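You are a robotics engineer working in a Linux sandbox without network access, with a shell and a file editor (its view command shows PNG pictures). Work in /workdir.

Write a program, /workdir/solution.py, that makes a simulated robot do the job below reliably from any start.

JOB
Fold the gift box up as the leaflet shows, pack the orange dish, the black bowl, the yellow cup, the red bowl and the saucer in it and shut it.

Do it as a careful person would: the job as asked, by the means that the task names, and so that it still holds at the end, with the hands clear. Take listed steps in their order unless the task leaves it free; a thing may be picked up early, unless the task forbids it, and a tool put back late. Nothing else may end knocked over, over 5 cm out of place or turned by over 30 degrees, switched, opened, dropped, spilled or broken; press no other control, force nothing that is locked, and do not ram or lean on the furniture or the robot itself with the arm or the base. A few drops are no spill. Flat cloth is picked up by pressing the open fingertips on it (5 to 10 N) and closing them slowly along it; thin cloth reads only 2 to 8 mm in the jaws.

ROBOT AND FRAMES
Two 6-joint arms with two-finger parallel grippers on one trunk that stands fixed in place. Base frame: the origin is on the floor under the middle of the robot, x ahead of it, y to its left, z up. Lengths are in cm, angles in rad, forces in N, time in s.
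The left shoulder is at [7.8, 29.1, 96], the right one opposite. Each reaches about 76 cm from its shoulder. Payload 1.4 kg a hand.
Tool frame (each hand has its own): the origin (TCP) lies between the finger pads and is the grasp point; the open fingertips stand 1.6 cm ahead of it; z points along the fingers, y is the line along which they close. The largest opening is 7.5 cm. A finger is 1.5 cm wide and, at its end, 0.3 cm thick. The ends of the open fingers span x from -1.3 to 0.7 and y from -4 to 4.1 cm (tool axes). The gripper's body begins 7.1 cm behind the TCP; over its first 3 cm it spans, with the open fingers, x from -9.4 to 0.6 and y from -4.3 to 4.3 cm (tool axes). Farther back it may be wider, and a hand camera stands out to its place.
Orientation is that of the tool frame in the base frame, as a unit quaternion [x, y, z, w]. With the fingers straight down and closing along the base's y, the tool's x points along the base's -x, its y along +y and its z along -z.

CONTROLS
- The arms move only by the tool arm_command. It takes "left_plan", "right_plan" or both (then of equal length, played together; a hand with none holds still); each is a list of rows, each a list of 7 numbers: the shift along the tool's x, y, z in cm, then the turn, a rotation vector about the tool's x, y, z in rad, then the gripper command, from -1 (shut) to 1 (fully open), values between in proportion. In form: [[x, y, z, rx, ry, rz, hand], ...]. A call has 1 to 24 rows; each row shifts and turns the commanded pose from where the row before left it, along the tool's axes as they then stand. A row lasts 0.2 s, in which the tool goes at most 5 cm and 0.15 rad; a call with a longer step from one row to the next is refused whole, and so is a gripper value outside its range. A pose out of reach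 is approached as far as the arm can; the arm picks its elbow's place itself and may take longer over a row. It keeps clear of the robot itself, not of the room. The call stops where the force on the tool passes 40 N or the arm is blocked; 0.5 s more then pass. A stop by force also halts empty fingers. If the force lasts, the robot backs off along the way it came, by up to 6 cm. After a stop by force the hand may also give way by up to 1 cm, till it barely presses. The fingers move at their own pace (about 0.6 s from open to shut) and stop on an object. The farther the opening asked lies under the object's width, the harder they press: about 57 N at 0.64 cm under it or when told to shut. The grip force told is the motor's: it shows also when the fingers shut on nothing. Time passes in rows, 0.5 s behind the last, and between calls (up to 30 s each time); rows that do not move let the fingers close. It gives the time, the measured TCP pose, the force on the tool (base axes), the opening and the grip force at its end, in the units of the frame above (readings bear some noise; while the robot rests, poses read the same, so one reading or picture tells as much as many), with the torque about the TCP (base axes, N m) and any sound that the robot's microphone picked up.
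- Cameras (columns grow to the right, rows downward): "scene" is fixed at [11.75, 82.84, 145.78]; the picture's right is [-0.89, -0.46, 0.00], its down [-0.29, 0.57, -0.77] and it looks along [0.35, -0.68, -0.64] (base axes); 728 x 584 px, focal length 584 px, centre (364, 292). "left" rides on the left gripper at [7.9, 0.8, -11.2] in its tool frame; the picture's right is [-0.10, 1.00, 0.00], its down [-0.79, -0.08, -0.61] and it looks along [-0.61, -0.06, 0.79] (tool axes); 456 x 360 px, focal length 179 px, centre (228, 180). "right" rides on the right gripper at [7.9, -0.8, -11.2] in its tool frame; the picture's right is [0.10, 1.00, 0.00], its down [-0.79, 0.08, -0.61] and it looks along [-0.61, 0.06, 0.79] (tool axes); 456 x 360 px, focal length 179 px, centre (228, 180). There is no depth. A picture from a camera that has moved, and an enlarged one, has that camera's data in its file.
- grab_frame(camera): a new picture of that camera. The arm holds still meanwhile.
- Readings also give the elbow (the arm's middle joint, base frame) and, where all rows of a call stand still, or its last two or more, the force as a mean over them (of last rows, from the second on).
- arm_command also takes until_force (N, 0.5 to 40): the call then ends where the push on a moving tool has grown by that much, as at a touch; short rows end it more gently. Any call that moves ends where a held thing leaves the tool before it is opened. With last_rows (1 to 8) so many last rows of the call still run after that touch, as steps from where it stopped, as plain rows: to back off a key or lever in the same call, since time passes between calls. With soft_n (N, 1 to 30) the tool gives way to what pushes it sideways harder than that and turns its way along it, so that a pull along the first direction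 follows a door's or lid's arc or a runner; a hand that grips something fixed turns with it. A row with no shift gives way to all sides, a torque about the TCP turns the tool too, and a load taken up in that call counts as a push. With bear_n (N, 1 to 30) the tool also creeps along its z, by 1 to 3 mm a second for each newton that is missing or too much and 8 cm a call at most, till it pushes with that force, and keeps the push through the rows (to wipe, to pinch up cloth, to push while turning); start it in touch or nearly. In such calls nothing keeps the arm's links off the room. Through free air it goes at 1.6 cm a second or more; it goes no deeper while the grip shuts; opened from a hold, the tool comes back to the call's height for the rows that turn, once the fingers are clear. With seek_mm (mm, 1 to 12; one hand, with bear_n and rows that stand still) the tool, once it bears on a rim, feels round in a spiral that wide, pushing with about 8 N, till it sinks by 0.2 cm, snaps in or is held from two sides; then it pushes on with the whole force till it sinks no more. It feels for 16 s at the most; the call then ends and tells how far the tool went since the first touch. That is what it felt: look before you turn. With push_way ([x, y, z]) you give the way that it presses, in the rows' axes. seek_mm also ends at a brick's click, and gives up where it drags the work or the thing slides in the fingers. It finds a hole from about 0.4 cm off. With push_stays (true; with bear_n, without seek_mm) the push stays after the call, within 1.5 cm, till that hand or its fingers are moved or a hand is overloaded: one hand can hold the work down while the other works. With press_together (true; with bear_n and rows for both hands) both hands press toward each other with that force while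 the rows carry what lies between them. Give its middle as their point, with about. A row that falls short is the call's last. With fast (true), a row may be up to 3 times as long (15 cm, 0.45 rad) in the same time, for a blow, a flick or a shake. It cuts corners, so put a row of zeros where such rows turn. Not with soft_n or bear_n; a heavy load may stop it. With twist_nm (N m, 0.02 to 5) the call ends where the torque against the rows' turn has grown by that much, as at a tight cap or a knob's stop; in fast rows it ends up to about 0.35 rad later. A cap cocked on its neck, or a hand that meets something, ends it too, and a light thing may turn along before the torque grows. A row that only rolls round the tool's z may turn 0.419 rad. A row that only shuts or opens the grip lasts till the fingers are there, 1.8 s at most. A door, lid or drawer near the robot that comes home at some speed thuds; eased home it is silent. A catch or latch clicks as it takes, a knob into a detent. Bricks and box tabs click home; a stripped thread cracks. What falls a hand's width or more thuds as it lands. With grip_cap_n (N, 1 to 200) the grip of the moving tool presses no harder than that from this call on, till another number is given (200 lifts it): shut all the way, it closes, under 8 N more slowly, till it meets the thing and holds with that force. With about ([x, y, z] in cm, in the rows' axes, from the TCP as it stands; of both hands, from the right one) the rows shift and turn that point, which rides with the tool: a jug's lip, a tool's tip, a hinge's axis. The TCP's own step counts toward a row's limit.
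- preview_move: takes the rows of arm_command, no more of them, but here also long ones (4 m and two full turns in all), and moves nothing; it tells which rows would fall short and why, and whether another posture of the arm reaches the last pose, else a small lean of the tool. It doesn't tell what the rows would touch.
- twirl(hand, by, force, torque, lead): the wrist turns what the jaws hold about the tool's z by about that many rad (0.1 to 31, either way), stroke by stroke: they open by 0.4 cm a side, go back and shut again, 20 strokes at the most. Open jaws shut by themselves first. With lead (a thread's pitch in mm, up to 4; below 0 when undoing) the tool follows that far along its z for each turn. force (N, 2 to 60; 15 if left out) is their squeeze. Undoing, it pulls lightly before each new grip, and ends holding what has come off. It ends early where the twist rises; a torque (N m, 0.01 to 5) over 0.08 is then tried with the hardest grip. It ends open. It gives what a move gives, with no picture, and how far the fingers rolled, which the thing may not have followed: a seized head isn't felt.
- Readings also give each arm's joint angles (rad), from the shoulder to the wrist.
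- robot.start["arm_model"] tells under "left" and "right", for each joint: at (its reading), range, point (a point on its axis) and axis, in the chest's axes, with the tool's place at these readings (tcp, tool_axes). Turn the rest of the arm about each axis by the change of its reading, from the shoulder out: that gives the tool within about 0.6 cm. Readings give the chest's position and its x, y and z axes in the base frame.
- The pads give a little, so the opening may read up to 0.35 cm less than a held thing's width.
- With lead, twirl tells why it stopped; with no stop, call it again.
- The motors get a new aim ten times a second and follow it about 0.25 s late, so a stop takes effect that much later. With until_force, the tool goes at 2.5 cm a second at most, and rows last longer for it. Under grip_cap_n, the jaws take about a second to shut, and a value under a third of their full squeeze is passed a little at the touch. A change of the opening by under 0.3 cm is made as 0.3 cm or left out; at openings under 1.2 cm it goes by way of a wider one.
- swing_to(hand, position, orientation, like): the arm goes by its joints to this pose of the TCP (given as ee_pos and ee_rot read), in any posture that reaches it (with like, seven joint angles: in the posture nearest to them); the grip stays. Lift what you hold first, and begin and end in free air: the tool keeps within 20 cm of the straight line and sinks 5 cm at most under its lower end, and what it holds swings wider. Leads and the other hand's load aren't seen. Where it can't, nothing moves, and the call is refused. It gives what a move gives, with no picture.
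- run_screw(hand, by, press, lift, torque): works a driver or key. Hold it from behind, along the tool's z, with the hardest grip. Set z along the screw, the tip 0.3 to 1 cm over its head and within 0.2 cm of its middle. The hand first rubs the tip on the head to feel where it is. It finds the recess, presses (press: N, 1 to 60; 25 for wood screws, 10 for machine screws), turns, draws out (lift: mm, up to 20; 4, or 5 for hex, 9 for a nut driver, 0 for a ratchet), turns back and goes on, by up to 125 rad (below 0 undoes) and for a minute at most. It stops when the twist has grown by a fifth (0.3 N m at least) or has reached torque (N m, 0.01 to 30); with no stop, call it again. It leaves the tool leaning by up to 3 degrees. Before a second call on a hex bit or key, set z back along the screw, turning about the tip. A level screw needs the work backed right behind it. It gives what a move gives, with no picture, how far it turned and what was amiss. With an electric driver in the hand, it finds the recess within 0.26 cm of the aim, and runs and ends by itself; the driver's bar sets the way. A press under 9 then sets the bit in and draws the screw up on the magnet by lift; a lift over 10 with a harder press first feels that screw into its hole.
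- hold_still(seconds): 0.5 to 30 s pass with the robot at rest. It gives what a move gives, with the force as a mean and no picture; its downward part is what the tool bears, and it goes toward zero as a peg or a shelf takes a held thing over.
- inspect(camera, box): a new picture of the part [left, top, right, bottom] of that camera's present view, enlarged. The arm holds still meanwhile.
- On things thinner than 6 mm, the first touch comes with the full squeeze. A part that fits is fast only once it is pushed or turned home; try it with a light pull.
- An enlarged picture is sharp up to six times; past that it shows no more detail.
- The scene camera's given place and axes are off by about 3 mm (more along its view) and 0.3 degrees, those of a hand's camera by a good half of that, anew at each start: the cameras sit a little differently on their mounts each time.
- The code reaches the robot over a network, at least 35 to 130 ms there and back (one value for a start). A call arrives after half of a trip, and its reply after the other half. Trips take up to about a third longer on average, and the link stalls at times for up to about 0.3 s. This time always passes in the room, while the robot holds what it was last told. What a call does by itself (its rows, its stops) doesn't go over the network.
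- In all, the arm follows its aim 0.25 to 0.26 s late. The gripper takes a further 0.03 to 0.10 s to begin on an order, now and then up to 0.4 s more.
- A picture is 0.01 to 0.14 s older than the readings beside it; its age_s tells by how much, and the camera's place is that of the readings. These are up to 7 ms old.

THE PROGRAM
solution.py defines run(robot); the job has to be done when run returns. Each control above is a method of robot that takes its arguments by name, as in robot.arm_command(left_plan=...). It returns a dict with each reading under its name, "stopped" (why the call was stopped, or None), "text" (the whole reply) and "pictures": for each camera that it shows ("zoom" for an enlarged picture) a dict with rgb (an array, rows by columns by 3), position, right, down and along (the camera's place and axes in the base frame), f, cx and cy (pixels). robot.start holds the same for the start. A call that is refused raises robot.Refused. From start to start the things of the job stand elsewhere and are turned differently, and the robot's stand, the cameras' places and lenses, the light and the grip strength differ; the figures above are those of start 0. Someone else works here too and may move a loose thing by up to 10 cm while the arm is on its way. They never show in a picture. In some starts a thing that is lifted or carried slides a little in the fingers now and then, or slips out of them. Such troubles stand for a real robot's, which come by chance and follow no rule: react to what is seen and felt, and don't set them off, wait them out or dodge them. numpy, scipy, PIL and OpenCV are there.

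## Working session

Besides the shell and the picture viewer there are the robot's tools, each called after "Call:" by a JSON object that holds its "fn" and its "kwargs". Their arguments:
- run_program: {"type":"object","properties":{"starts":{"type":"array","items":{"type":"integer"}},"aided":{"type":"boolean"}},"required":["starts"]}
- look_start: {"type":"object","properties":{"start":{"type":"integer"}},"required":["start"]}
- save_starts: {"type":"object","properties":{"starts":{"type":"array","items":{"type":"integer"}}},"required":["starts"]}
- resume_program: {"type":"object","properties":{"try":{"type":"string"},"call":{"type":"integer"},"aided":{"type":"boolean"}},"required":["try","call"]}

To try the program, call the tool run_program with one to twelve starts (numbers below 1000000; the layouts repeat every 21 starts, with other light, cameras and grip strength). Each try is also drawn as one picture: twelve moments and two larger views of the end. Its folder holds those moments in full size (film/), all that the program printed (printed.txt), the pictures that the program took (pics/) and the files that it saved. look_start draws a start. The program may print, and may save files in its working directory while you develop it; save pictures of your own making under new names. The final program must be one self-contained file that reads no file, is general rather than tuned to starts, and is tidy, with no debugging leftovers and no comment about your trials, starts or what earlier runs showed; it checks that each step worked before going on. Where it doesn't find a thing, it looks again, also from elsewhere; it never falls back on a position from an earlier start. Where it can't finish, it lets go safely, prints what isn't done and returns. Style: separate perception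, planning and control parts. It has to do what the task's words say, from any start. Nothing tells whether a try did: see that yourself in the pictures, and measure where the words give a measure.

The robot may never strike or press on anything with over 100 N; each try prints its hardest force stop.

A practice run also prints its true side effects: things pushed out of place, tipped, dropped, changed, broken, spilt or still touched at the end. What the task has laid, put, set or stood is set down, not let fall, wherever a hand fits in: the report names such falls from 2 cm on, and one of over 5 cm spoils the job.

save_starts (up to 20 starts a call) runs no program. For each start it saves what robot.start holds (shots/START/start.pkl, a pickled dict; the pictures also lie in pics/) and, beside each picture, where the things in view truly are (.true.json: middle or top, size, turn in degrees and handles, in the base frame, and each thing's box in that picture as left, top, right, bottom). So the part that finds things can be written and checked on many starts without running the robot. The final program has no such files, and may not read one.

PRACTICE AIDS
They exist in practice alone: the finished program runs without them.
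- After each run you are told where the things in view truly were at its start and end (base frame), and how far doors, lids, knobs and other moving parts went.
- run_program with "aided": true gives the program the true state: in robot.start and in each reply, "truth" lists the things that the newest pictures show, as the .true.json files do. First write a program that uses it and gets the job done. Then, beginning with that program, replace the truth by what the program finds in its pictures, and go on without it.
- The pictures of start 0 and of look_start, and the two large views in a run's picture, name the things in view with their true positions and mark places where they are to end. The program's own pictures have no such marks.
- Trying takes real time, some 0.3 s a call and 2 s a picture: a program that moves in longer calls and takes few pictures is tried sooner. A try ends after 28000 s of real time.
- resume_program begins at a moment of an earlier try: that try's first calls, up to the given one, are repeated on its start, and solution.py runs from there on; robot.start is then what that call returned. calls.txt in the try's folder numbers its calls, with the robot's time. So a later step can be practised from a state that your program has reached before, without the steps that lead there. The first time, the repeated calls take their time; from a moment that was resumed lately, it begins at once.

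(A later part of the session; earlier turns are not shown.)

```bash
cd /workdir && cat src/d_plan.py
```

```text
# ======================================================================================
# Planning: the hand's poses for each operation
# ======================================================================================

NO_FORCE = np.zeros(3)
DOWN = axes(-UP, (-1, 0, 0))        # fingers down, camera toward the robot


class Goal:
    """Where a point of the tool is truly to be, and the force it is to exert there."""

    def __init__(self, point, rot, at=TIP, opening=None, force=NO_FORCE, moment=NO_FORCE):
        self.point, self.rot, self.at = np.asarray(point, float), rot, np.asarray(at, float)
        self.opening, self.force, self.moment = opening, np.asarray(force, float), np.asarray(moment, float)

    @property
    def tcp(self):
        return self.point - self.rot @ self.at

    def but(self, shift=NO_FORCE, **changes):
        values = {**vars(self), **changes}
        values["point"] = values["point"] + shift
        return Goal(**values)

    def backed(self, distance):
        return self.but(-distance * self.rot[:, 2])

    def toward(self, other, part):
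        """The goal a part of the way to another one."""
        start = self.tcp + self.rot @ other.at
        moment = self.moment + np.cross(self.point - start, self.force)
        return Goal(start + part * (other.point - start),
                    self.rot @ turn(part * rotvec_of(self.rot.T @ other.rot)), other.at,
                    other.opening, self.force + part * (other.force - self.force), moment + part * (other.moment - moment))


def unloaded(goal):
    return goal.but(force=NO_FORCE, moment=NO_FORCE)


class Section:
    """The cross-section of a crease at a place along it, with a hand that stands across it.

    The hand can be either way round (flip), lean along the crease and roll about it.
    """

    def __init__(self, box, name, along, flip, lean, roll=0.0):
        at, self.axis, self.out, self.up = box.hinge(name)
        self.name, self.rest, self.roll = name, box.angles[name], roll
        self.origin = at + along * self.axis
        self.length = INNER_WALL_DEPTH if name == "inner wall" else PANELS[name].length
        self.upright = turn(self.out * lean) @ axes(-self.up, flip * self.axis)
        self.outer = vec(0, np.sign(self.upright[:, 1] @ self.out), 0)
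        self.corner = 0.5 * abs(math.sin(lean))         # a leaning fingertip's corner is lower by this

    def spin(self, angle):
        return turn(self.axis * angle)

    def on_panel(self, angle, out, up=0.0):
        return self.origin + self.spin(angle) @ (out * self.out + up * self.up)

    def edge(self, angle):
        """The outer corner of the panel's free edge."""
        return self.on_panel(angle, self.length, -CARD / 2)

    def pinch(self, angle, foot, press, thrust, gap=0.0):
        """One fingertip on the card a foot inside the crease, the other at the panel's edge or a gap beyond it."""
        point = self.origin - foot * self.out + (CARD / 2 + self.corner) * self.up
        reach = self.edge(angle) + gap * self.out - point
        width = math.hypot(reach @ self.out, reach @ self.up)
        return Goal(point, self.spin(math.atan2(reach @ self.up, reach @ self.out)) @ self.upright,
                    TIP - self.outer * width / 2, width, -press * UP - thrust * self.out,
                    crease_moment(self.name, angle, self.rest) * self.axis)

    def fork(self, angle, bite, press=0.0, inner_gap=0.0, outer_gap=0.0):
        """The jaws astride the panel, holding it at an angle unless there are gaps."""
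        roll = max(0.0, angle - SQUARE)
        slant = angle - roll
        width = (bite * math.cos(slant) + CARD) / math.sin(slant)
        opening = min(width + inner_gap + outer_gap, FULL_OPENING)
        tip = self.edge(angle) + self.spin(roll) @ ((outer_gap - opening / 2) * self.out
                                                    + (self.corner - bite) * self.up)
        if inner_gap:
            return Goal(tip, self.spin(roll) @ self.upright, TIP, opening)
        moment = crease_moment(self.name, angle, self.rest) * self.axis + np.cross(tip - self.origin, press * UP)
        return Goal(tip, self.spin(roll) @ self.upright, TIP, max(0.0, width - 0.35), -press * UP, moment)

    def clamp(self, angle, foot, roll, press, thrust, gap=0.0):
        """One fingertip on the card a foot inside the crease, the other finger holding the panel over at an angle."""
        low, slant = CARD / 2 + 0.25 * math.sin(roll), angle - roll
        if slant < SQUARE:
            width = self.length * math.cos(slant) + CARD / 2 + foot * math.cos(roll) - low * math.sin(roll)
        else:
            width = (CARD / 2 + foot * math.sin(angle) + low * math.cos(angle)) / math.sin(slant)
        width = min(width + gap, FULL_OPENING)
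        point = self.origin - foot * self.out + (low + self.corner) * self.up
        moment = crease_moment(self.name, angle, self.rest) * self.axis
        return Goal(point, self.spin(roll) @ self.upright, TIP - self.outer * width / 2, width,
                    -press * UP - thrust * self.out, moment)

    def grip(self, angle, out, opening=0.0):
        """The jaws flat on the panel's faces, their tips that far out from the crease."""
        moment = 0.0 if opening else crease_moment(self.name, angle, self.rest)
        return Goal(self.on_panel(angle, out), self.spin(angle - SQUARE) @ self.upright, TIP, opening,
                    moment=moment * self.axis)


INNER_WALL_DEPTH = 4.88         # between the tabs
LEANS = np.arange(-40, 41, 10) * DEG


class Task:
    """Something for one hand to do, in one of several styles.

    goals() gives the hand's main poses and shapes() the box's at each of them, touched the panels
    that the fingers may meet, and support() the points that need the table under them.  The planner
    sets way, and holder if the other hand has to hold the box.
    """

    name, touched, hands = "box", [], tuple(HANDS)
    holding = way = holder = None
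    tries = 14
    brush = 0.0         # how far the hand may push the card aside
    shifts = ()         # other places that the box takes meanwhile, in its own frame

    def __str__(self):
        return f"{type(self).__name__.lower()} the {self.name}"

    def shapes(self, box):
        return [box]

    def support(self, box, style):
        return [box.point((0, 0, 0))]

    def ready(self, goal, distance):
        """Where the hand waits before its first goal."""
        return unloaded(goal).but(distance * UP)


class Hold(Task):
    """Presses the box onto the table with shut fingers."""

    opening, hover = 0.0, 1.0

    def __init__(self, spots, press):
        self.spots, self.press = spots, press

    def ready(self, goal, distance):
        return unloaded(goal).but(distance * UP, opening=self.opening)

    def styles(self, box):
        leans = [vec(0, 0, 0)] + [rz(a) @ vec(22 * DEG, 0, 0) for a in np.arange(8) * 45 * DEG]
        lying = card_points(box.placed(0, 0, 0))
        lying = cKDTree(lying[lying[:, 2] < TABLE + 0.4, :2])
        spots = [spot for spot in self.spots if lying.query(spot)[0] < 0.9]
        return itertools.product(spots, leans, np.arange(6) * 60 * DEG)

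    def awkwardness(self, style):
        return 0.5 * np.linalg.norm(style[1])

    def support(self, box, style):
        return [box.point((*style[0], 0))]

    def goals(self, box, style):
        spot, lean, spin = style
        rot = box.rot @ turn(lean) @ axes(-UP, rz(spin)[:, 0])
        return [Goal(box.point((*spot, CARD)), rot, TIP, 0.0, -self.press * UP)]


class Steady(Hold):
    """Keeps the box from sliding and tipping, with the front wall between the jaws."""

    touched = ["front wall", "wall top", "inner wall", "near front ear", "far front ear"]
    opening, hover = 2.6, 0.0

    def __init__(self, press=8.0):
        super().__init__([(x, -8.33) for x in (-4, 0, 4)], press)

    def styles(self, box):
        return itertools.product(self.spots, [vec(0, lean, 0) for lean in LEANS], (0, math.pi))

    def goals(self, box, style):
        spot, lean, spin = style
        rot = box.rot @ turn(lean) @ axes(-UP, rz(spin)[:, 0])
        return [Goal(box.point((*spot, 3.4)), rot, TIP, 0.0, -self.press * UP)]


class Drag(Hold):
    """Slides and turns the blank along a path of places: one hand presses on its front part, the other on the lid."""

    holding = Hold([(0, 18), (-4, 27), (4, 27)], 9.0)
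    path, tries = None, 50

    def __init__(self):
        super().__init__([(0, -12), (-4, -4), (4, -4), (0, 2)], 9.0)


class Slide(Steady):
    """Does the same for the box, holding it by the finished front wall."""

    path, tries = None, 50

    def __init__(self):
        super().__init__(3.0)


class Fold(Task):
    """Takes a panel to a peak angle."""

    def __init__(self, name, peak):
        self.name, self.peak = name, peak
        self.panel = panel = PANELS[name]
        rim = (panel.outline - panel.hinge[:2]) @ np.column_stack([panel.outward[:2], panel.axis[:2]])
        edge = rim[rim[:, 0] > rim[:, 0].max() - 0.01, 1]
        self.places = (-1.5, 0, 1.5) if name == "inner wall" else np.linspace(edge.min() + 2.5, edge.max() - 2.5, 3)

    def section(self, box, style):
        return Section(box, self.name, *style)

    def angles(self, box):
        return np.linspace(box.fold(self.name), self.peak, 4)

    def shapes(self, box):
        return [box.folded(self.name, angle) for angle in self.angles(box)]

    @property
    def kept(self):
        return kept_angle(min(self.peak, SIDE_LIMIT) if self.name.endswith("side") else self.peak)

    def outcome(self, box):
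        return box.folded(self.name, max(box.fold(self.name), self.kept))

    @property
    def touched(self):
        return creases_of(self.name)

    def styles(self, box):
        return itertools.product(self.places, (1, -1), LEANS)

    def awkwardness(self, style):
        return abs(style[2]) + 0.02 * abs(style[0])


class Prise(Fold):
    """Lifts a panel off the table: one fingertip presses inside the crease, the other on the edge, and the hand rolls."""

    PRESS, THRUST, SQUEEZE = 20.0, 2.5, 11.0
    FOOT, GAP, ROLL = 1.0, 0.8, 46 * DEG

    def __init__(self, name, box):
        super().__init__(name, box.fold(name) + self.ROLL)

    def styles(self, box):
        return itertools.product(self.places, (1, -1), LEANS[2:-2], self.ROLL - vec(0, 6, 12, 18) * DEG)

    def awkwardness(self, style):
        return 3 * abs(style[2]) + 0.02 * abs(style[0]) + 7 * (self.ROLL - style[3])

    def support(self, box, style):
        crease = self.section(box, style)
        return [crease.origin, crease.edge(0) + crease.out]

    def angles(self, box):
        return [box.fold(self.name), self.peak]

    def outcome(self, box):
        return box.copy(**{self.name: box.angles[self.name] + 18 * DEG})

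    def goals(self, box, style):
        crease = self.section(box, style)
        return [self.landing(crease, self.GAP), crease.pinch(crease.rest + crease.roll, self.FOOT, self.PRESS, self.THRUST)]

    def landing(self, crease, gap):
        """Both fingertips pressed down; the outer one bears a fifth of it, on the table a gap away from the edge."""
        goal = crease.pinch(crease.rest, self.FOOT, self.PRESS, 0.0 if gap else self.THRUST, gap)
        return goal.but(moment=-self.PRESS / 5 * goal.opening * crease.axis)


class Bend(Fold):
    """Folds a raised panel with one hand: the jaws close astride its edge and roll about the crease."""

    PRESS = 8.0

    def support(self, box, style):
        crease = self.section(box, style)
        return [crease.origin + k * crease.axis for k in (-2, 2)]

    def bite(self, crease):
        return float(np.clip((crease.edge(crease.rest) - crease.origin) @ crease.up - 0.2, 1.3, 2.6))

    def angles(self, box):
        return [max(box.fold(self.name), 20 * DEG), min(SQUARE, self.peak), self.peak]

    def goals(self, box, style):
        crease = self.section(box, style)
        first, *others = self.angles(box)
        return [crease.fork(first, self.bite(crease), 0, 0.7, 0.7)] + [
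            crease.fork(angle, self.bite(crease), self.PRESS) for angle in others]


class Flatten(Fold):
    """Folds an upright panel far over, so that it stays upright: one fingertip presses inside it, and the jaws close."""

    PRESS, THRUST = 18.0, 3.5

    def styles(self, box):
        return itertools.product(self.places, (1, -1), LEANS[1:-1], vec(28, 36, 45) * DEG)

    def awkwardness(self, style):
        return abs(style[2]) + 0.02 * abs(style[0]) + 2 * (45 * DEG - style[3])

    def support(self, box, style):
        crease = self.section(box, style)
        return [crease.origin, crease.origin - self.foot(crease) * crease.out]

    def foot(self, crease):
        """As far in as the jaws open, and as lets the outer fingertip stay on the panel."""
        return min(FULL_OPENING - 0.75 - crease.length * math.cos(crease.rest - 6 * DEG),
                   ((crease.length - 0.6) * math.sin(self.peak - crease.roll) - 0.25) / math.sin(crease.roll))

    def goal(self, crease, foot, angle, gap=0.0):
        roll = float(np.interp(angle / DEG, (65, 115), (6 * DEG, crease.roll)))
        thrust = self.THRUST * crease_moment(self.name, angle, crease.rest) / self.panel.strength
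        return crease.clamp(angle, foot, roll, self.PRESS, thrust, gap)

    def stroke(self, crease, foot):
        """Goals up to the peak, as far apart as the jaws' least step."""
        goals = [self.goal(crease, foot, self.peak)]
        for angle in steps(self.peak, crease.rest, DEG):
            goal = self.goal(crease, foot, angle)
            if goal.opening > goals[-1].opening + 0.31:
                goals.append(goal)
        return goals[::-1]

    def goals(self, box, style):
        crease = self.section(box, style)
        foot, (first, *others) = self.foot(crease), self.angles(box)
        return [self.goal(crease, foot, first, 0.6)] + [self.goal(crease, foot, angle) for angle in others]


class Swing(Fold):
    """Folds an ear: the jaws take it from above and turn about its upright crease."""

    OUT, BITE, AHEAD = 4.2, 1.6, 22 * DEG
    PUSH = 2.5          # inward, since a side that is pushed outward loses some of its fold
    holding = Hold([(-4, -4), (4, -4), (-4, 4), (4, 4), (0, 17), (0, 25), (-5, -12.3), (0, -12.3), (5, -12.3)], 14.0)

    def styles(self, box):
        upward = np.sign(box.hinge(self.name)[1][2])
        return itertools.product([upward * (2.27 - self.BITE)], (1, -1), upward * SQUARE + LEANS[2:-2])

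    def awkwardness(self, style):
        return abs(abs(style[2]) - SQUARE)

    def goals(self, box, style):
        return [self.astride(self.section(box, style), 3.2)] + [
            self.turning(box, style, angle).but(opening=0.3) for angle in self.angles(box)[1:]]

    def turning(self, box, style, angle):
        """The ear held at an angle, with its side upright."""
        side = self.panel.parent
        goal = self.section(box.folded(side, SQUARE), style).grip(angle, self.OUT)
< truncated lines 365-473 >
...10 * DEG))
        depth = np.interp(angle / DEG, (50, 80), (self.DEPTH, 0.15))
        return Goal(crease.origin + CARD / 2 * crease.up - depth * crease.out + crease.corner * UP,
                    crease.spin(angle - SQUARE) @ crease.upright, TIP - crease.outer * 0.3, 0.0,
                    -moment / 5.1 * crease.up, moment * crease.axis)

    def astride(self, box, style, opening):
        goal = unloaded(self.goal(box, style, box.fold("inner wall")))
        return goal.but(at=TIP + 1.7 * (goal.at - TIP), opening=opening)

    def goals(self, box, style):
        return [self.astride(box, style, 2.4)] + [self.goal(box, style, angle) for angle in self.angles(box)[1:]]

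    def ready(self, goal, distance):
        return goal.backed(distance).but(opening=4.4)


class Tuck(Raise):
    """Rolls the inner wall over the ears with one finger, then pinches both walls till the tabs are home."""

    holding = Hold([(0, 4), (-3.5, 4), (3.5, 4), (0, 11), (0, 17)], 16.0)
    OUT = 2.9
    RESULTS = (90, 78, 101, 3), (52, 50, 55, 8)        # tucked in, or sprung back

    def __init__(self):
        super().__init__(3 * SQUARE)

    def stages(self, box):
        front, top, inner = self.rest(box)
        return [(front, top, inner, 1, 0), (75, top + 10, inner + 8, 3, 1.5), (88, top + 22, inner + 14, 3, 4),
                (90, 92, 55, 2, 6), (90, 85, 95, 0, 7)]

    def roll(self, angle):
        return float(np.interp(angle / DEG, (200, 255), (self.ROLL, 0)))

    def opening(self, angle, snug):
        return float(np.interp(angle / DEG, (172, 192), (5.6, snug)))

    def outcome(self, box):
        return with_front(box, 90, 74, 105)

    def pinch(self, box, style, height, width, press):
        """The inner fingertip at a height, a width away from the front wall's face."""
        goal = self.goal(box, style, self.peak)
        point = box.point((box.local(goal.point)[0], width - 8.82, height + 0.5 * abs(math.sin(style[2]))))
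        return Goal(point, goal.rot, TIP + np.sign(goal.at - TIP) * width / 2, width, -press * UP)


class Pinch(Tuck):
    """Presses the inner wall, which has stuck short of its slots, against the front wall once more."""

    holding = None

    def shapes(self, box):
        return [box]

    def outcome(self, box):
        return Seat().outcome(box)

    def goals(self, box, style):
        return [self.pinch(box, style, 3.5, 3.2, 0).but(box.rot @ vec(0, -0.7, 0))]


class Seat(Fold):
    """Presses on the top of the front wall till the tabs click home."""

    touched = Raise.touched
    HEIGHT = 5.4

    def __init__(self):
        super().__init__("inner wall", math.pi)

    def styles(self, box):
        return itertools.product((-3, 0, 3), (1, -1), LEANS[2:-2])

    def support(self, box, style):
        return [box.point((style[0], -8, 0))]

    def shapes(self, box):
        return [box]

    def outcome(self, box):
        box = with_front(box, 90, 90, 90)
        box.locked = True
        return box

    def goals(self, box, style):
        along, flip, lean = style
        return [Goal(box.point((along, -8.15, self.HEIGHT)), box.rot @ ry(lean) @ axes(-UP, (0, flip, 0)),
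                     TIP, 0.0, -20 * UP)]


class Lift(Fold):
    """Begins to fold the back wall up, lifting the lid by its flap."""

    holding = Steady()
    touched = ["flap"]
    OUT, FLEX = 2.0, 4 * DEG
    PULL = 3.5          # keeps the lid's own crease straight

    def __init__(self, peak=46 * DEG):
        super().__init__("back wall", peak)

    def styles(self, box):
        return itertools.product((-3, 0, 3), (1, -1), LEANS)

    def outcome(self, box):
        return box.copy(**{"back wall": 13 * DEG, "lid": 5 * DEG})

    def shape(self, box, angle):
        flex = self.FLEX * min(1.0, (angle - box.fold("back wall")) / (13 * DEG))
        return box.copy(**{"back wall": angle, "lid": box.fold("lid") + flex})

    def shapes(self, box):
        return [self.shape(box, angle) for angle in self.angles(box)]

    def goal(self, box, style, angle, opening=0.0):
        flap = Section(self.shape(box, angle), "flap", *style)
        goal = flap.grip(flap.rest, self.OUT, opening)
        return goal if opening else goal.but(force=1.2 * flap.up + self.PULL * flap.out)

    def goals(self, box, style):
        first, *others = self.angles(box)
        return [self.goal(box, style, first, 2.4)] + [self.goal(box, style, angle) for angle in others]

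    def ready(self, goal, distance):
        return unloaded(goal).backed(distance)


class Push(Fold):
    """Pushes the lifted lid up with shut fingers, which folds the back wall."""

    holding = Steady()
    touched = ["lid", "flap"]

    def __init__(self, peak=100 * DEG):
        super().__init__("lid", peak)

    def styles(self, box):
        return itertools.product((-3, 0, 3), (1, -1), LEANS[1:-1], vec(-33, -45) * DEG)

    def rest(self, box):
        """The lid's angle to the table."""
        return box.fold("back wall") + box.fold("lid")

    def outcome(self, box):
        return box.copy(**{"back wall": 46 * DEG, "lid": 8 * DEG})

    def shape(self, box, angle):
        back = min(SQUARE, box.fold("back wall") + 0.85 * (angle - self.rest(box)))
        return box.copy(**{"back wall": back, "lid": angle - back})

    def angles(self, box):
        return np.linspace(self.rest(box), self.peak, 3)

    def shapes(self, box):
        return [self.shape(box, angle) for angle in self.angles(box)]

    def goal(self, box, style, angle):
        """The fingers' side against the lid's end at first, their tips on its face later."""
        wall = Section(box, "back wall", *style)
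        corner = self.shape(box, angle).hinge("flap")[0] + style[0] * wall.axis
        finger = wall.spin(max(angle, SQUARE + wall.roll))
        bite = np.interp(angle / DEG, (120, 150), (3.2, 5.5))
        return Goal(corner - finger @ (bite * wall.out + (CARD + wall.corner) * UP), wall.spin(wall.roll) @ wall.upright,
                    TIP, 0.0, 1.5 * wall.spin(angle)[:, 2])

    def goals(self, box, style):
        first, *others = [self.goal(box, style, angle) for angle in self.angles(box)]
        return [first.but(-unit(first.force))] + others

    def ready(self, goal, distance):
        return unloaded(goal).backed(distance)


class Shoehorn(Steady):
    """Holds the front wall and leans away from the lid, so that the flap lands on the inner finger.

    As the hand rolls up again, that finger guides the flap in behind the wall.
    """

    touched = Steady.touched + ["flap"]
    WIDE, STEEP = 48 * DEG, 24 * DEG

    def styles(self, box):
        return itertools.product([(x, -8.33) for x in (-3.5, 0, 3.5)], [vec(0, lean, 0) for lean in LEANS[2:-2]],
                                 (0, math.pi))

    def leaning(self, box, style, lean, slack=0.0, press=0.0):
        """The outer fingertip stays on the wall's face, and the inner finger lies on its top."""
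        upright = super().goals(box, style)[0].rot
        opening = 0.98 * math.cos(lean) + 1.9 * math.sin(lean) + slack
        outer = vec(0, -np.sign(upright[:, 1] @ box.rot[:, 1]), 0)
        return Goal(box.point((style[0][0], -8.82, 3.45)), turn(box.rot[:, 0] * lean) @ upright,
                    TIP + outer * opening / 2, opening, -press * UP)

    def goals(self, box, style):
        wide, steep = (self.leaning(box, style, lean) for lean in (self.WIDE, self.STEEP))
        return 3 * super().goals(box, style) + [wide, wide, steep, wide.backed(4)]


class Shut(Push):
    """Pushes the raised lid over and down."""

    holding = Shoehorn()
    UPRIGHT = 118 * DEG         # up to here the lid would tip the box if that weren't held fast
    LANDED, GUIDED = 157 * DEG, 170 * DEG
    RESULTS = (90, 90, 2), (80, 75, 8), (60, 40, 10)

    def __init__(self):
        super().__init__(math.pi)

    def outcome(self, box):
        return box.copy(**{"back wall": SQUARE, "lid": SQUARE, "flap": SQUARE})

    def angles(self, box):
        first = self.rest(box)
        return [first, max(first, 95 * DEG), max(first, self.UPRIGHT), 138 * DEG, self.LANDED, 166 * DEG, self.peak]


class Press(Hold):
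    """Presses a lid home that has sprung up a little."""

    name, touched = "lid", ["lid", "flap"]

    def __init__(self):
        super().__init__([(x, -4) for x in (-3, 0, 3)], 12.0)

    def outcome(self, box):
        return Shut().outcome(box)

    def shapes(self, box):
        return [self.outcome(box)]

    def goals(self, box, style):
        return [super().goals(box, style)[0].but(5.1 * UP)]


class Grasp(Task):
    """Has the jaws round a dish that stands at one of some spots, given in the box frame.

    The hand leans toward a heading, about the line along which it closes.
    """

    BITE = 1.1          # of the fingertips beyond the rim

    def __init__(self, name, spots, spare):
        self.name, self.dish, self.spots = name, DISHES[name], spots
        self.width = 2 * self.dish.radius
        self.opening = min(FULL_OPENING, self.width + spare)

    def styles(self, box):
        return itertools.product(self.spots, np.arange(24) * 15 * DEG, vec(-8, 0, 12, 24, 32, 40) * DEG)

    def grip(self, style):
        """What can't change while the dish is held."""
        return style[2]

    def awkwardness(self, style):
        return abs(style[2])

    def goal(self, centre, heading, lean):
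        """The pads at the rim of a dish whose foot is at a point of the base frame."""
        return Goal(centre + (self.dish.height - 0.1) * UP, rz(heading) @ ry(-lean) @ DOWN,
                    TIP - self.BITE * vec(0.3, 0, 1), self.opening)

    def goals(self, box, style):
        goal = self.goal(box.point(style[0]), box.yaw + style[1], *style[2:])
        return [goal, goal.but(7 * UP)]


class Nip(Grasp):
    """Has the jaws astride the wall of a dish, which lets the hand lean farther."""

    def __init__(self, name, spots, leans):
        super().__init__(name, spots, 0.0)
        self.width, self.opening, self.leans = 0.3, 1.9, leans

    def styles(self, box):
        return itertools.product(self.spots, np.arange(24) * 15 * DEG, self.leans, (1, -1))

    def grip(self, style):
        return style[3]

    def goal(self, centre, heading, lean, flip):
        rim = centre + rz(heading) @ vec(0.15 - self.dish.radius, 0, self.dish.height)
        bite = (self.dish.height - 0.15 - (self.opening / 2 + 0.25) * math.sin(48 * DEG)) / math.cos(48 * DEG)
        return Goal(rim, rz(heading) @ ry(-lean) @ axes(-UP, (0, flip, 0)), TIP - bite * UP, self.opening)


class Park(Grasp):
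    """Puts a dish, which is taken in a way that the planner sets, somewhere else on the table."""

    taken = None

    def __init__(self, name, spots):
        super().__init__(name, spots, 1.5)

    def taking(self, box, centre):
        spot = box.local(centre)
        return Grasp(self.name, [spot], 1.2 if box.locked and np.abs(spot[:2]).max() < 8 else 2.6)


class Draw(Nip):
    """Brings a far dish nearer, holding it by its wall."""

    taken = None

    def __init__(self, name, spots):
        super().__init__(name, spots, [DISHES[name].flare])

    def taking(self, box, centre):
        return Nip(self.name, [box.local(centre)], vec(40, 48, 56) * DEG)


class Pack(Park):
    """Puts a dish in a free corner of the box, or the last one in the middle."""

    MIDDLE, HALF = vec(0, 0.5), vec(6.3, 7.0)       # of the floor that the wings and the flap leave free
    LAST = list(DISHES)[-1]
    brush = 0.4

    def __init__(self, name, box):
        radius = DISHES[name].radius
        corner = unit(self.HALF - radius) * (radius + DISHES[self.LAST].radius + 0.8)
        slots = [vec(0, 0)] if name == self.LAST else [corner * (x, y) for x in (-1, 1) for y in (-1, 1)]
        self.dish = DISHES[name]
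        spots = sorted((self.eased(self.MIDDLE + slot, box) for slot in slots), key=lambda row: -row[0])
        Grasp.__init__(self, name, [spot for gap, spot in spots if gap > min(0.1, spots[0][0] - 0.1)], 0.7)

    def gaps(self, spots, box):
        """How clear of the other dishes and of the floor's rim the dish is at some spots."""
        gaps = np.minimum((self.HALF + 0.6 - np.abs(spots[:, :2] - self.MIDDLE)).min(1) - self.dish.radius, 0.6)
        for name, centre in box.contents.items():
            gaps = np.minimum(gaps, np.linalg.norm(spots - centre, axis=1) - self.dish.radius - DISHES[name].radius)
        return gaps

    def eased(self, slot, box):
        """The best gap and its spot, at or near a slot."""
        spots = level_grid(vec(*slot, CARD), (1.6, 1.61), 0.2).reshape(-1, 3)
        gaps = self.gaps(spots, box)
        best = np.argmax(gaps - 0.2 * np.linalg.norm(spots[:, :2] - slot, axis=1))
        return gaps[best], spots[best]

    def outcome(self, box):
        box = box.copy()
        box.contents[self.name] = min(self.spots, key=lambda spot: (spot[1], spot[0]))
        return box


def next_task(box, attempts):
    """What the leaflet and the packing ask for next; None when the box is shut."""
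    angle = {name: value / DEG for name, value in box.angles.items()}
    ears = [f"{side} {end} ear" for end in ("front", "back") for side in ("near", "far")]

    def erect(name, least, peak):
        """A panel that keeps springing back too far is folded farther each time, and less is asked of it."""
        if angle[name] < 13:
            return Prise(name, box)
        if angle[name] < 48:
            return Bend(name, 112 * DEG)
        again = min(attempts[f"flatten the {name}"], 4)
        return Flatten(name, min(peak + 3 * again, 174) * DEG) if angle[name] < least - 2 * again else None

    def steps_in_order():
        if not box.locked:
            rolled = box.fold("inner wall") / DEG
            if angle["front wall"] < 30 and rolled < 45:
                yield erect("near side", 0, 0)
                if rolled < 9:
                    yield Prise("inner wall", box)
                least = 83 if max(angle[ear] for ear in ears) < 40 else 70
                yield from (erect(side, least, 162) for side in ("far side", "near side"))
                yield from (Swing(ear, 148 * DEG) for ear in ears if angle[ear] < 72)
                yield Raise()
            if rolled < 155:
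                yield Break() if rolled < 45 else Tuck()
            yield Pinch() if attempts[str(Pinch())] < attempts[str(Seat())] else Seat()
        lid = angle["back wall"] + angle["lid"]
        if lid < 8:
            yield from (erect(wing, 90, 168) for wing in ("near wing", "far wing"))
            yield erect("flap", 68, 132)
        if lid < 36:
            yield Lift() if lid < 8 or angle["back wall"] < 9 - 2 * attempts[str(Lift())] else Push()
        yield from (Pack(name, box) for name in DISHES if name not in box.contents)
        if lid < 172:
            yield Shut() if lid < 150 else Press()

    return next(filter(None, steps_in_order()), None)
```

```bash
cd /workdir && sed -n 362,476p src/d_plan.py
```

```text
        """The ear held at an angle, with its side upright."""
        side = self.panel.parent
        goal = self.section(box.folded(side, SQUARE), style).grip(angle, self.OUT)
        return goal.but(force=-self.PUSH * box.hinge(side)[2])

    def astride(self, crease, opening):
        """The jaws start a little ahead in their turn, as the wrist's range is short."""
        goal = crease.grip(crease.rest, self.OUT, opening)
        return goal.but(rot=crease.spin(self.AHEAD) @ goal.rot)


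FRONT, LID = CHAINS


def with_front(box, *degrees):
    return box.copy(**dict(zip(FRONT, vec(*degrees) * DEG)))


class Raise(Fold):
    """Pushes the front wall up, with a fingertip at the edge of the inner wall."""

    holding = Hold([(x, y) for x in (-3.5, 0, 3.5) for y in (0, 4)], 18.0)
    touched = Steady.touched
    OUT, ROLL = 2.4, -25 * DEG

    def __init__(self, peak=130 * DEG):
        super().__init__("inner wall", peak)

    def styles(self, box):
        return itertools.product(self.places, (1, -1), LEANS[2:-2])

    def support(self, box, style):
        return [box.point((x, -8, 0)) for x in (-4, 4)]

    def stages(self, box):
        """Rows of the front wall's, wall top's and inner wall's angles, and the push inward and downward."""
        return [(*self.rest(box), 2, 0), (4, 6, 26, 3, -3), (20, 9, 34, 3, -2.5), (90, 8, 36, 3, 1)]

    def rest(self, box):
        return [box.angles[name] / DEG for name in FRONT]

    def outcome(self, box):
        return with_front(box, 50, 5, 22)

    def stage(self, box, angle):
        """The stage at which the inner wall has an angle to the table."""
        rows = np.array(self.stages(box))
        return [np.interp(angle / DEG, np.maximum.accumulate(rows[:, :3].sum(1)), column) for column in rows.T]

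    def shape(self, box, angle):
        return with_front(box, *self.stage(box, angle)[:3])

    def angles(self, box):
        return np.linspace(sum(self.rest(box)) * DEG, self.peak, 4)

    def shapes(self, box):
        return [self.shape(box, angle) for angle in self.angles(box)]

    def roll(self, angle):
        return self.ROLL

    def opening(self, angle, snug):
        return 0.0

    def goal(self, box, style, angle):
        wall, roll = Section(box, "front wall", *style), self.roll(angle)
        corner = self.shape(box, angle).hinge("inner wall")[0] + style[0] * wall.axis
        finger = wall.spin(max(angle, SQUARE + roll))
        tip = corner + wall.spin(angle) @ wall.out * INNER_WALL_DEPTH - finger @ wall.out * (INNER_WALL_DEPTH - self.OUT)
        tip += finger @ wall.out * max(0.0, TABLE + 0.3 - tip[2]) / math.cos(roll) + wall.corner * UP
        tip += np.interp(angle / DEG, (150, 210), (CARD, 0)) * wall.out - finger @ UP * CARD / 2
        opening = self.opening(angle, ((wall.origin - tip) @ wall.out + CARD / 2) / math.cos(roll))
        inward, down = self.stage(box, angle)[3:]
        return Goal(tip, wall.spin(roll) @ wall.upright, TIP - wall.outer * opening / 2, opening,
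                    -inward * wall.out - down * UP)

    def goals(self, box, style):
        first, *others = [self.goal(box, style, angle) for angle in self.angles(box)]
        return [first.but(box.rot @ vec(0, -1.5, 0))] + others


class Break(Fold):
    """Folds the narrow wall top, which wouldn't give before the inner wall does, in jaws that reach beyond its crease."""

    holding = Hold([(0, 5), (0, 11), (-4, 17), (4, 17), (0, 24)], 14.0)
    touched = Raise.touched
    TILT, FRONT = 40 * DEG, 25 * DEG
    DEPTH, MOMENT = 0.9, 35.0

    def __init__(self):
        super().__init__("inner wall", SQUARE + self.TILT - self.FRONT)

    def styles(self, box):
        return itertools.product(self.places, (1, -1), LEANS[2:-2])

    def support(self, box, style):
        return [box.point((x, -8, 0)) for x in (-4, 4)]

    def outcome(self, box):
        return with_front(box, 32, 54, 12)

    def shape(self, box, angle):
        front = np.interp(angle - box.fold("inner wall"), (0, 35 * DEG), (box.fold("front wall"), self.FRONT))
        return box.copy(**{"front wall": front, "wall top": angle - box.angles["inner wall"]})

    def shapes(self, box):
        return [self.shape(box, angle) for angle in self.angles(box)]

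    def goal(self, box, style, angle):
        """The inner fingertip under the crease, the jaws at an angle to the front wall, which they hold back."""
        crease = Section(self.shape(box, angle), "wall top", *style)
        moment = self.MOMENT * min(1.0, (angle - box.fold("inner wall")) / (10 * DEG))
        depth = np.interp(angle / DEG, (50, 80), (self.DEPTH, 0.15))
        return Goal(crease.origin + CARD / 2 * crease.up - depth * crease.out + crease.corner * UP,
                    crease.spin(angle - SQUARE) @ crease.upright, TIP - crease.outer * 0.3, 0.0,
```

```bash
cd /workdir && sed -n 1,360p src/f_job.py
```

```text
# ======================================================================================
# Control: moving about and looking
# ======================================================================================

class Motion:
    """Moves that all tasks are made of."""

    def __init__(self, robot):
        self.rig, self.room = Rig(robot), Room()
        self.planner, self.arms, self.belief = Planner(self.room), self.rig.arms, self.rig.belief

    @property
    def box(self):
        return self.belief.box

    def balls(self, hand):
        return arm_balls(hand, self.arms[hand].posture(), self.arms[hand].opening)

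    def clearance(self, hand, opening, held=None):
        return self.planner.clearance(hand, opening, self.box, self.balls(OTHER[hand]), held)

    def travel(self, hand, goal, held=None):
        """Takes a hand through free air to a goal; the jaws stay as they are if they hold a dish."""
        route = self.planner.route(hand, self.arms[hand].posture(), inverse(hand, goal.tcp, goal.rot),
                                   self.clearance(hand, goal.opening, held))
        self.rig.move({hand: [step.but(opening=None if held else goal.opening) for step in route]},
                      16 if held else 22, free=True)

    def rest(self, hand):
        goal = Goal(vec(27, 44 * HANDS[hand], TABLE + 24), DOWN, TIP, FULL_OPENING)
        if np.linalg.norm(self.arms[hand].point() - goal.point) > 5:
            self.travel(hand, goal)

    def lift(self, hand, height, opening=0.0):
        """Takes the load off a hand, opens it slowly and raises it."""
        arm = self.arms[hand]
        goal = unloaded(arm.goal).but(point=arm.point(arm.goal.at))
        path = [goal] + [goal.but(opening=part * opening) for part in (0.5, 0.7, 0.85, 1, 1) if opening]
        self.insist(hand, path + [path[-1].but(height * UP)], 10, free=True)

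    def insist(self, hand, path, speed, against=None, **options):
        """Follows a path under load, while a hand that holds the box takes up half of the sideways push.

        Jaws that close round a turning panel may be taken for a lost grip; the path then goes on.
        """
        arm = self.arms[hand]
        for stops in itertools.count():
            goals = {hand: path}
            if against:
                goals[OTHER[hand]] = [against.but(force=against.force - goal.force * vec(0.5, 0.5, 0)) for goal in path]
            try:
                return self.rig.move(goals, speed, **options)
            except Setback as setback:
                if "left the tool" not in str(setback) or stops == 4:
                    raise
            misses = [np.linalg.norm(arm.point(goal.at) - goal.point) for goal in path]
            path = path[min(int(np.argmin(misses)) + 1, len(path) - 1):]

    def land(self, hand, goal):
        """Brings a hand down on a spot, anew if friction in its joints has put it aside, and then loads it."""
        arm, offset = self.arms[hand], np.zeros(3)
        for _ in range(3):
            self.rig.settle(hand, unloaded(goal).but(offset + UP), 0.2, 8)
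            self.insist(hand, [unloaded(goal).but(offset), goal.but(offset, force=0.2 * goal.force, moment=0.2 * goal.moment)],
                        4, dwell=1)
            miss = (arm.point(goal.at) - goal.point) * vec(1, 1, 0)
            if np.linalg.norm(miss) < 0.35:
                break
            offset -= 0.8 * miss
        self.insist(hand, [goal.but(offset)], 4, dwell=1)

    def clench(self, hand, goal):
        """Shuts the jaws with their full squeeze; they may stall where they were in touch before."""
        arm = self.arms[hand]
        for _ in range(3):
            self.insist(hand, [goal.but(opening=0.0)], 4, dwell=4, grip_cap_n=200)
            if arm.squeeze > 35:
                break
            self.insist(hand, [goal.but(opening=arm.opening + 1.4)], 4, dwell=3)

    def wait(self, seconds):
        self.rig.call("hold_still", seconds=seconds)

    def let_go_of_all(self):
        """Frees both hands from whatever they touch, the less loaded one first."""
        for arm in sorted(self.arms.values(), key=lambda arm: arm.goal.force[2], reverse=True):
            for back, up in ((4, 4), (0, 6), (2, 0)):
                here = Goal(arm.point(), arm.pose()[1])
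                if here.point[2] > TABLE + 22:
                    break
                try:
                    openings = np.minimum(arm.opening + vec(0.2, 0.5, 0.8, 1.2, 1.6), FULL_OPENING)
                    path = [here] + [here.but(opening=opening) for opening in openings] + [here.backed(back)]
                    self.insist(arm.hand, path + [path[-1].but(up * UP)], 6, free=True)
                    break
                except Setback as setback:
                    print(f"backing off: {setback}")


class Looking(Motion):
    """Keeps the beliefs about the box, the room and the dishes up to date."""

    SIGHTS = [(48, -38), (48, 38), (30, -25), (30, 25), (64, -25), (64, 25), (35, -52), (35, 52), (45, -5), (45, 5)]

    def picture(self, camera):
        return self.rig.scene_close_up(self.box.point((0, 6, 0)), 30) if camera == "scene" else self.rig.view(camera)

    def look(self, hand, guesses=()):
        """Takes pictures until one shows the box, with the hand's own camera first; returns those taken, if one did."""
        views = []
        for camera in (hand, "scene", OTHER[hand]):
            views.append(self.picture(camera))
            if self.belief.update(views[-1], guesses):
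                return views
        for view in views:
            if self.belief.find_again(view):
                self.belief.update(self.picture(hand))
                return views
        return None

    def go_to_see(self, hand, target, bearing=0.0):
        """Takes a hand to where its camera sees a point; returns whether there is such a place."""
        self.rest(OTHER[hand])
        goal = self.planner.lookout(hand, target, bearing, self.clearance(hand, FULL_OPENING))
        if goal:
            self.travel(hand, goal)
        return goal is not None

    def review(self, hand, names, guesses=()):
        """Looks, from elsewhere if need be, until the box's place and some of its creases are known."""
        def known():
            return seen and not set(names) & (set(self.belief.unsure()) | self.belief.unseen)

        def open_guesses():
            return guesses if self.belief.unseen else ()

        self.belief.unseen = set(names)
        if guesses:
            self.belief.expect_angles(*guesses[0])
        seen = self.look(hand, guesses)
        if seen and not known():
            self.belief.update(self.picture("scene"), open_guesses())
        for hand, bearing in itertools.product((hand, OTHER[hand]), (0, 45 * DEG, -45 * DEG)):
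            if known():
                return
            target = np.mean([self.box.hinge(name)[0] for name in names] + [self.box.point((0, 0, 0))], 0)
            if self.go_to_see(hand, target, bearing):
                seen = self.look(hand, open_guesses()) or seen
        if not seen:
            raise Setback("the box isn't as expected")

    def survey(self):
        """Finds the box, the table and the leaflet, from the first pictures and, where they don't do, from others."""
        views = [self.rig.view(camera, self.rig.robot.start["pictures"][camera]) for camera in ("scene", *HANDS)]
        views = [view for view in views if self.belief.update(view)]
        for hand, aside in itertools.product(HANDS, (8, -8, 0)):
            if len(views) >= 2:
                break
            arm = self.arms[hand]
            self.rig.move({hand: [Goal(vec(28, (22 + aside) * HANDS[hand], TABLE + 27), DOWN, TIP, arm.grip)]}, 15, free=True)
            views += [view for view in map(self.rig.view, ("scene", hand)) if self.belief.update(view)]
        self.room.survey(views, self.box)
        if self.room.outline is None:
            raise Failed("the box isn't to be seen")
        self.room.find_dishes(views, DISHES)

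    def lost_dishes(self):
        return [name for name in DISHES if name not in self.room.dishes and name not in self.belief.contents]

    def seek_dishes(self):
        """Looks in the box and all over the table for the dishes whose places aren't known."""
        sights = [self.box.place[:2]] * self.belief.locked + self.SIGHTS
        for bearing, (x, y) in itertools.product((0, 45 * DEG, -45 * DEG), sights):
            hand = "left" if y > 0 else "right"
            if self.lost_dishes() and self.go_to_see(hand, vec(x, y, TABLE), bearing):
                views = [self.rig.view(hand), self.rig.view("scene")]
                self.belief.update(views[0])
                self.room.find_dishes(views, self.lost_dishes())
        for name in self.lost_dishes():
            raise Failed(f"the {name} isn't to be seen")

    def confirm(self, hand, planned, names=()):
        """Looks once more before the hand sets to work: things may have been moved while it was on its way."""
        dishes, views = dict(self.room.dishes), self.look(hand)
        if not views:
            raise Setback("the box isn't as expected")
        if (np.linalg.norm((self.box.place - planned.place) * vec(1, 1, 12)) > 2.5
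                or any(abs(self.box.fold(name) - planned.fold(name)) > 12 * DEG for name in names)):
            raise Changed("the box isn't as planned")
        near = [name for name in dishes if np.linalg.norm(dishes[name] - self.box.point((0, 6, 0))) < 35]
        for name in self.room.find_dishes(views[:1], near):
            if np.linalg.norm(self.room.dishes[name] - dishes[name]) > 4:
                raise Changed(f"the {name} isn't where it was")


# ======================================================================================
# Control: folding
# ======================================================================================

class Folding(Looking):
    """One method for each kind of task on the box."""

    def get_ready(self, task, height):
        """Brings the hands into place for a task; returns the working hand and its style."""
        planned, hand, style = self.box, task.way.hand, task.way.style
        if task.holder:
            holder, above = OTHER[hand], task.holding.ready(task.holding.goals(planned, task.holder.style)[0], 5)
            if not balls_gap(arm_balls(holder, inverse(holder, above.tcp, above.rot)), self.balls(hand)) > 7:
                self.rest(hand)
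            self.travel(holder, above)
            self.confirm(holder, planned)
            self.hold(task.holding, task.holder)
        else:
            self.rest(OTHER[hand])
        self.travel(hand, task.ready(task.goals(self.box, style)[0], height))
        self.confirm(hand, planned, {task.name} & set(PANELS))
        return hand, style

    def hold(self, holding, way):
        goal = holding.goals(self.box, way.style)[0]
        self.rig.settle(way.hand, holding.ready(goal, holding.hover), 0.4)
        self.insist(way.hand, [unloaded(goal)] * 3 + [goal], 5, grip_cap_n=200)

    def expect(self, name, angle, spread, slide):
        """A panel has been let go at about an angle, and the box may have slid."""
        self.belief.expect(name, angle, spread)
        self.belief.loosen_place(slide)

    def drag(self, task):
        hand, _ = self.get_ready(task, 5)
        self.hold(task, task.way)
        holds = {way.hand: (holding, way.style) for holding, way in ((task, task.way), (task.holding, task.holder)) if way}
        boxes = [self.box.placed(*place) for place in path_between(self.box.place, task.path[-1])]
        paths = {}
        for each, (holding, style) in holds.items():
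            goals = [holding.goals(box, style)[0] for box in boxes]
            pull = TABLE_FRICTION * holding.press * unit((goals[-1].point - self.arms[each].point()) * vec(1, 1, 0))
            paths[each] = [goal.but(force=goal.force + pull) for goal in goals]
        try:
            self.rig.move(paths, 7, dwell=1)
            misses = {each: (path[-1].point - self.arms[each].point()) * vec(1, 1, 0) for each, path in paths.items()}
            self.rig.move({each: [paths[each][-1].but(miss)] for each, miss in misses.items()}, 7, dwell=1)
        finally:
            self.belief.slid(min(boxes, key=lambda box: np.linalg.norm(
                task.goals(box, task.way.style)[0].point - self.arms[hand].point())).place)
        for each, (holding, _) in holds.items():
            self.lift(each, 8, holding.opening)
        self.review(hand, [])

    def prise(self, task):
        hand, style = self.get_ready(task, 4)
        arm, crease = self.arms[hand], task.section(self.box, style)
        self.land(hand, task.landing(crease, task.GAP))
        taken, squeezing = task.landing(crease, 0.0), crease.length - 1.2
        self.insist(hand, [taken.but(opening=squeezing)], 4, dwell=6, grip_cap_n=task.SQUEEZE)
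        foot = max(0.0, task.FOOT + arm.opening + 0.15 - taken.opening)
        first = crease.pinch(crease.rest, foot, task.PRESS, task.THRUST)
        error = (arm.point(first.at) - first.point) * vec(1, 1, 0)

        def rolled(begin, end, step):
            return [crease.pinch(angle, foot, task.PRESS, task.THRUST).but(error, opening=squeezing)
                    for angle in (begin, *steps(begin, end, step))]

        angle, peak = crease.rest, crease.rest + crease.roll
        while arm.squeeze > 1.5 and angle < peak:
            begin, angle = angle, min(angle + task.ROLL / 2 + DEG, peak)
            self.insist(hand, rolled(begin, angle, 1.5 * DEG), 4)
        if arm.squeeze > 1.5:
            self.wait(4)
        crease.rest = rest = max(crease.rest, kept_angle(angle))
        path = rolled(angle, rest + 5 * DEG, 4 * DEG)
        path += [path[-1].but(opening=min(arm.opening + gap, FULL_OPENING), force=-8 * UP) for gap in (0.0, 0.4, 0.8, 1.4)]
        self.insist(hand, path + [unloaded(path[-1]), unloaded(path[-1]).but(4 * UP)], 6)
        self.expect(task.name, 0.8 * rest, 10 * DEG, 0.4)
        self.review(hand, [task.name])

    def bend(self, task):
        hand, style = self.get_ready(task, 4.5)
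        crease = task.section(self.box, style)
        bite = task.bite(crease)
        self.rig.settle(hand, crease.fork(crease.rest, bite, 0, 0.7, 0.7), speed=8)
        self.insist(hand, [crease.fork(crease.rest, bite, task.PRESS)], 4, dwell=2, grip_cap_n=200)
        self.insist(hand, [crease.fork(angle, bite, task.PRESS) for angle in steps(crease.rest, task.peak, 5 * DEG)], 5)
        self.wait(5)
        crease.rest = rest = max(crease.rest, kept_angle(task.peak))
        path = [crease.fork(angle, bite, 4) for angle in steps(task.peak, rest, 6 * DEG)]
        path += [crease.fork(rest, bite, 0, gap / 2, gap) for gap in steps(0, 1.6, 0.25)]
        self.insist(hand, path + [path[-1].but((bite + 3) * UP)], 7)
        self.expect(task.name, rest, 10 * DEG, 1.0)
        self.review(hand, [task.name])

    def flatten(self, task):
        hand, style = self.get_ready(task, 5)
        crease = task.section(self.box, style)
        foot = task.foot(crease)
        landing = task.goal(crease, foot, crease.rest, 0.6)
        self.rig.settle(hand, unloaded(landing).but(UP), 0.2, 8)
        self.insist(hand, [unloaded(landing), landing], 4, dwell=1)
        self.insist(hand, task.stroke(crease, foot), 1.5, grip_cap_n=200, dwell=1)
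        self.wait(6)
        crease.rest = max(crease.rest, task.kept)
        path = task.stroke(crease, foot)[::-1] + [task.goal(crease, foot, crease.rest, 1.0)]
        self.insist(hand, path + [unloaded(path[-1]), unloaded(path[-1]).backed(5).but(UP)], 6)
        self.expect(task.name, crease.rest, 8 * DEG, 1.2)
        for child in NAMES:
            if PANELS[child].parent == task.name:
                self.belief.loosen(child, 3 * DEG)
        self.review(hand, [task.name])

    def swing(self, task):
        hand, style = self.get_ready(task, 5)
        box, crease = self.box, task.section(self.box, style)
        self.rig.settle(hand, task.astride(crease, 3.2), 0.3, 8)
        taken, rest = crease.rest + task.AHEAD, max(crease.rest, task.kept)
        path = [task.astride(crease, 1.4), task.turning(box, style, taken).but(opening=0.6)]
        path += [task.turning(box, style, angle) for angle in (taken, *steps(taken, task.peak, 7 * DEG))]
        self.insist(hand, path, 6, grip_cap_n=200)
        self.wait(4)
        box = box.folded(task.name, rest)
        path = [task.turning(box, style, angle) for angle in steps(task.peak, rest, 7 * DEG)]
        path += [unloaded(path[-1]).but(opening=opening) for opening in steps(0.3, 2.7, 0.6)]
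        self.insist(hand, path + [path[-1].but(6 * UP)], 8)
        self.lift(OTHER[hand], 6)
        self.expect(task.name, rest, 10 * DEG, 0.3)
        self.belief.loosen(PANELS[task.name].parent, 2 * DEG)
        self.review(hand, [task.name])

    def review_front(self, hand, *guesses):
        """Tells which of some shapes, each three angles and their spread in degrees, the front wall has taken."""
        self.belief.loosen_place(0.4)
        guesses = [(with_front(self.box, *guess[:3]), dict.fromkeys(FRONT, guess[3] * DEG)) for guess in guesses]
        self.review(hand, FRONT[:1], guesses)

    def raise_front(self, task):
        hand, style = self.get_ready(task, 4)
        holder, box = self.arms[OTHER[hand]].goal, self.box
        self.rig.settle(hand, unloaded(task.goals(box, style)[0]), 0.4, 8)
        first, *_, last = task.angles(box)
        path = [task.goal(box, style, angle) for angle in (first, *steps(first, last, 4 * DEG))]
        self.insist(hand, path, 6, holder, grip_cap_n=200)
        self.wait(4)
        path = [unloaded(task.goal(box, style, angle)) for angle in steps(last, 70 * DEG, 6 * DEG)]
        self.insist(hand, path + [path[-1].backed(6)], 8, holder)
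        self.lift(OTHER[hand], 8)
        self.review_front(hand, (50, 5, 22, 6), (*task.rest(box), 6))

    def break_top(self, task):
        hand, style = self.get_ready(task, 9)
        arm, holder, box = self.arms[hand], self.arms[OTHER[hand]].goal, self.box
        astride, first = task.astride(box, style, 2.4), box.fold("inner wall")
        self.rig.move({hand: [task.ready(astride, 8), task.ready(astride, 4)]}, 8, free=True)
        self.rig.settle(hand, astride.backed(1.5), 0.15, 8)
        self.insist(hand, [astride], 4, dwell=1)
        self.clench(hand, task.goal(box, style, first))
        if arm.opening < 0.1:
            raise Setback("the jaws have missed the inner wall")
        offset, marks = np.zeros(3), (*np.linspace(first, task.peak, 4), task.peak, task.peak)
        for begin, end in zip(marks, marks[1:]):
```

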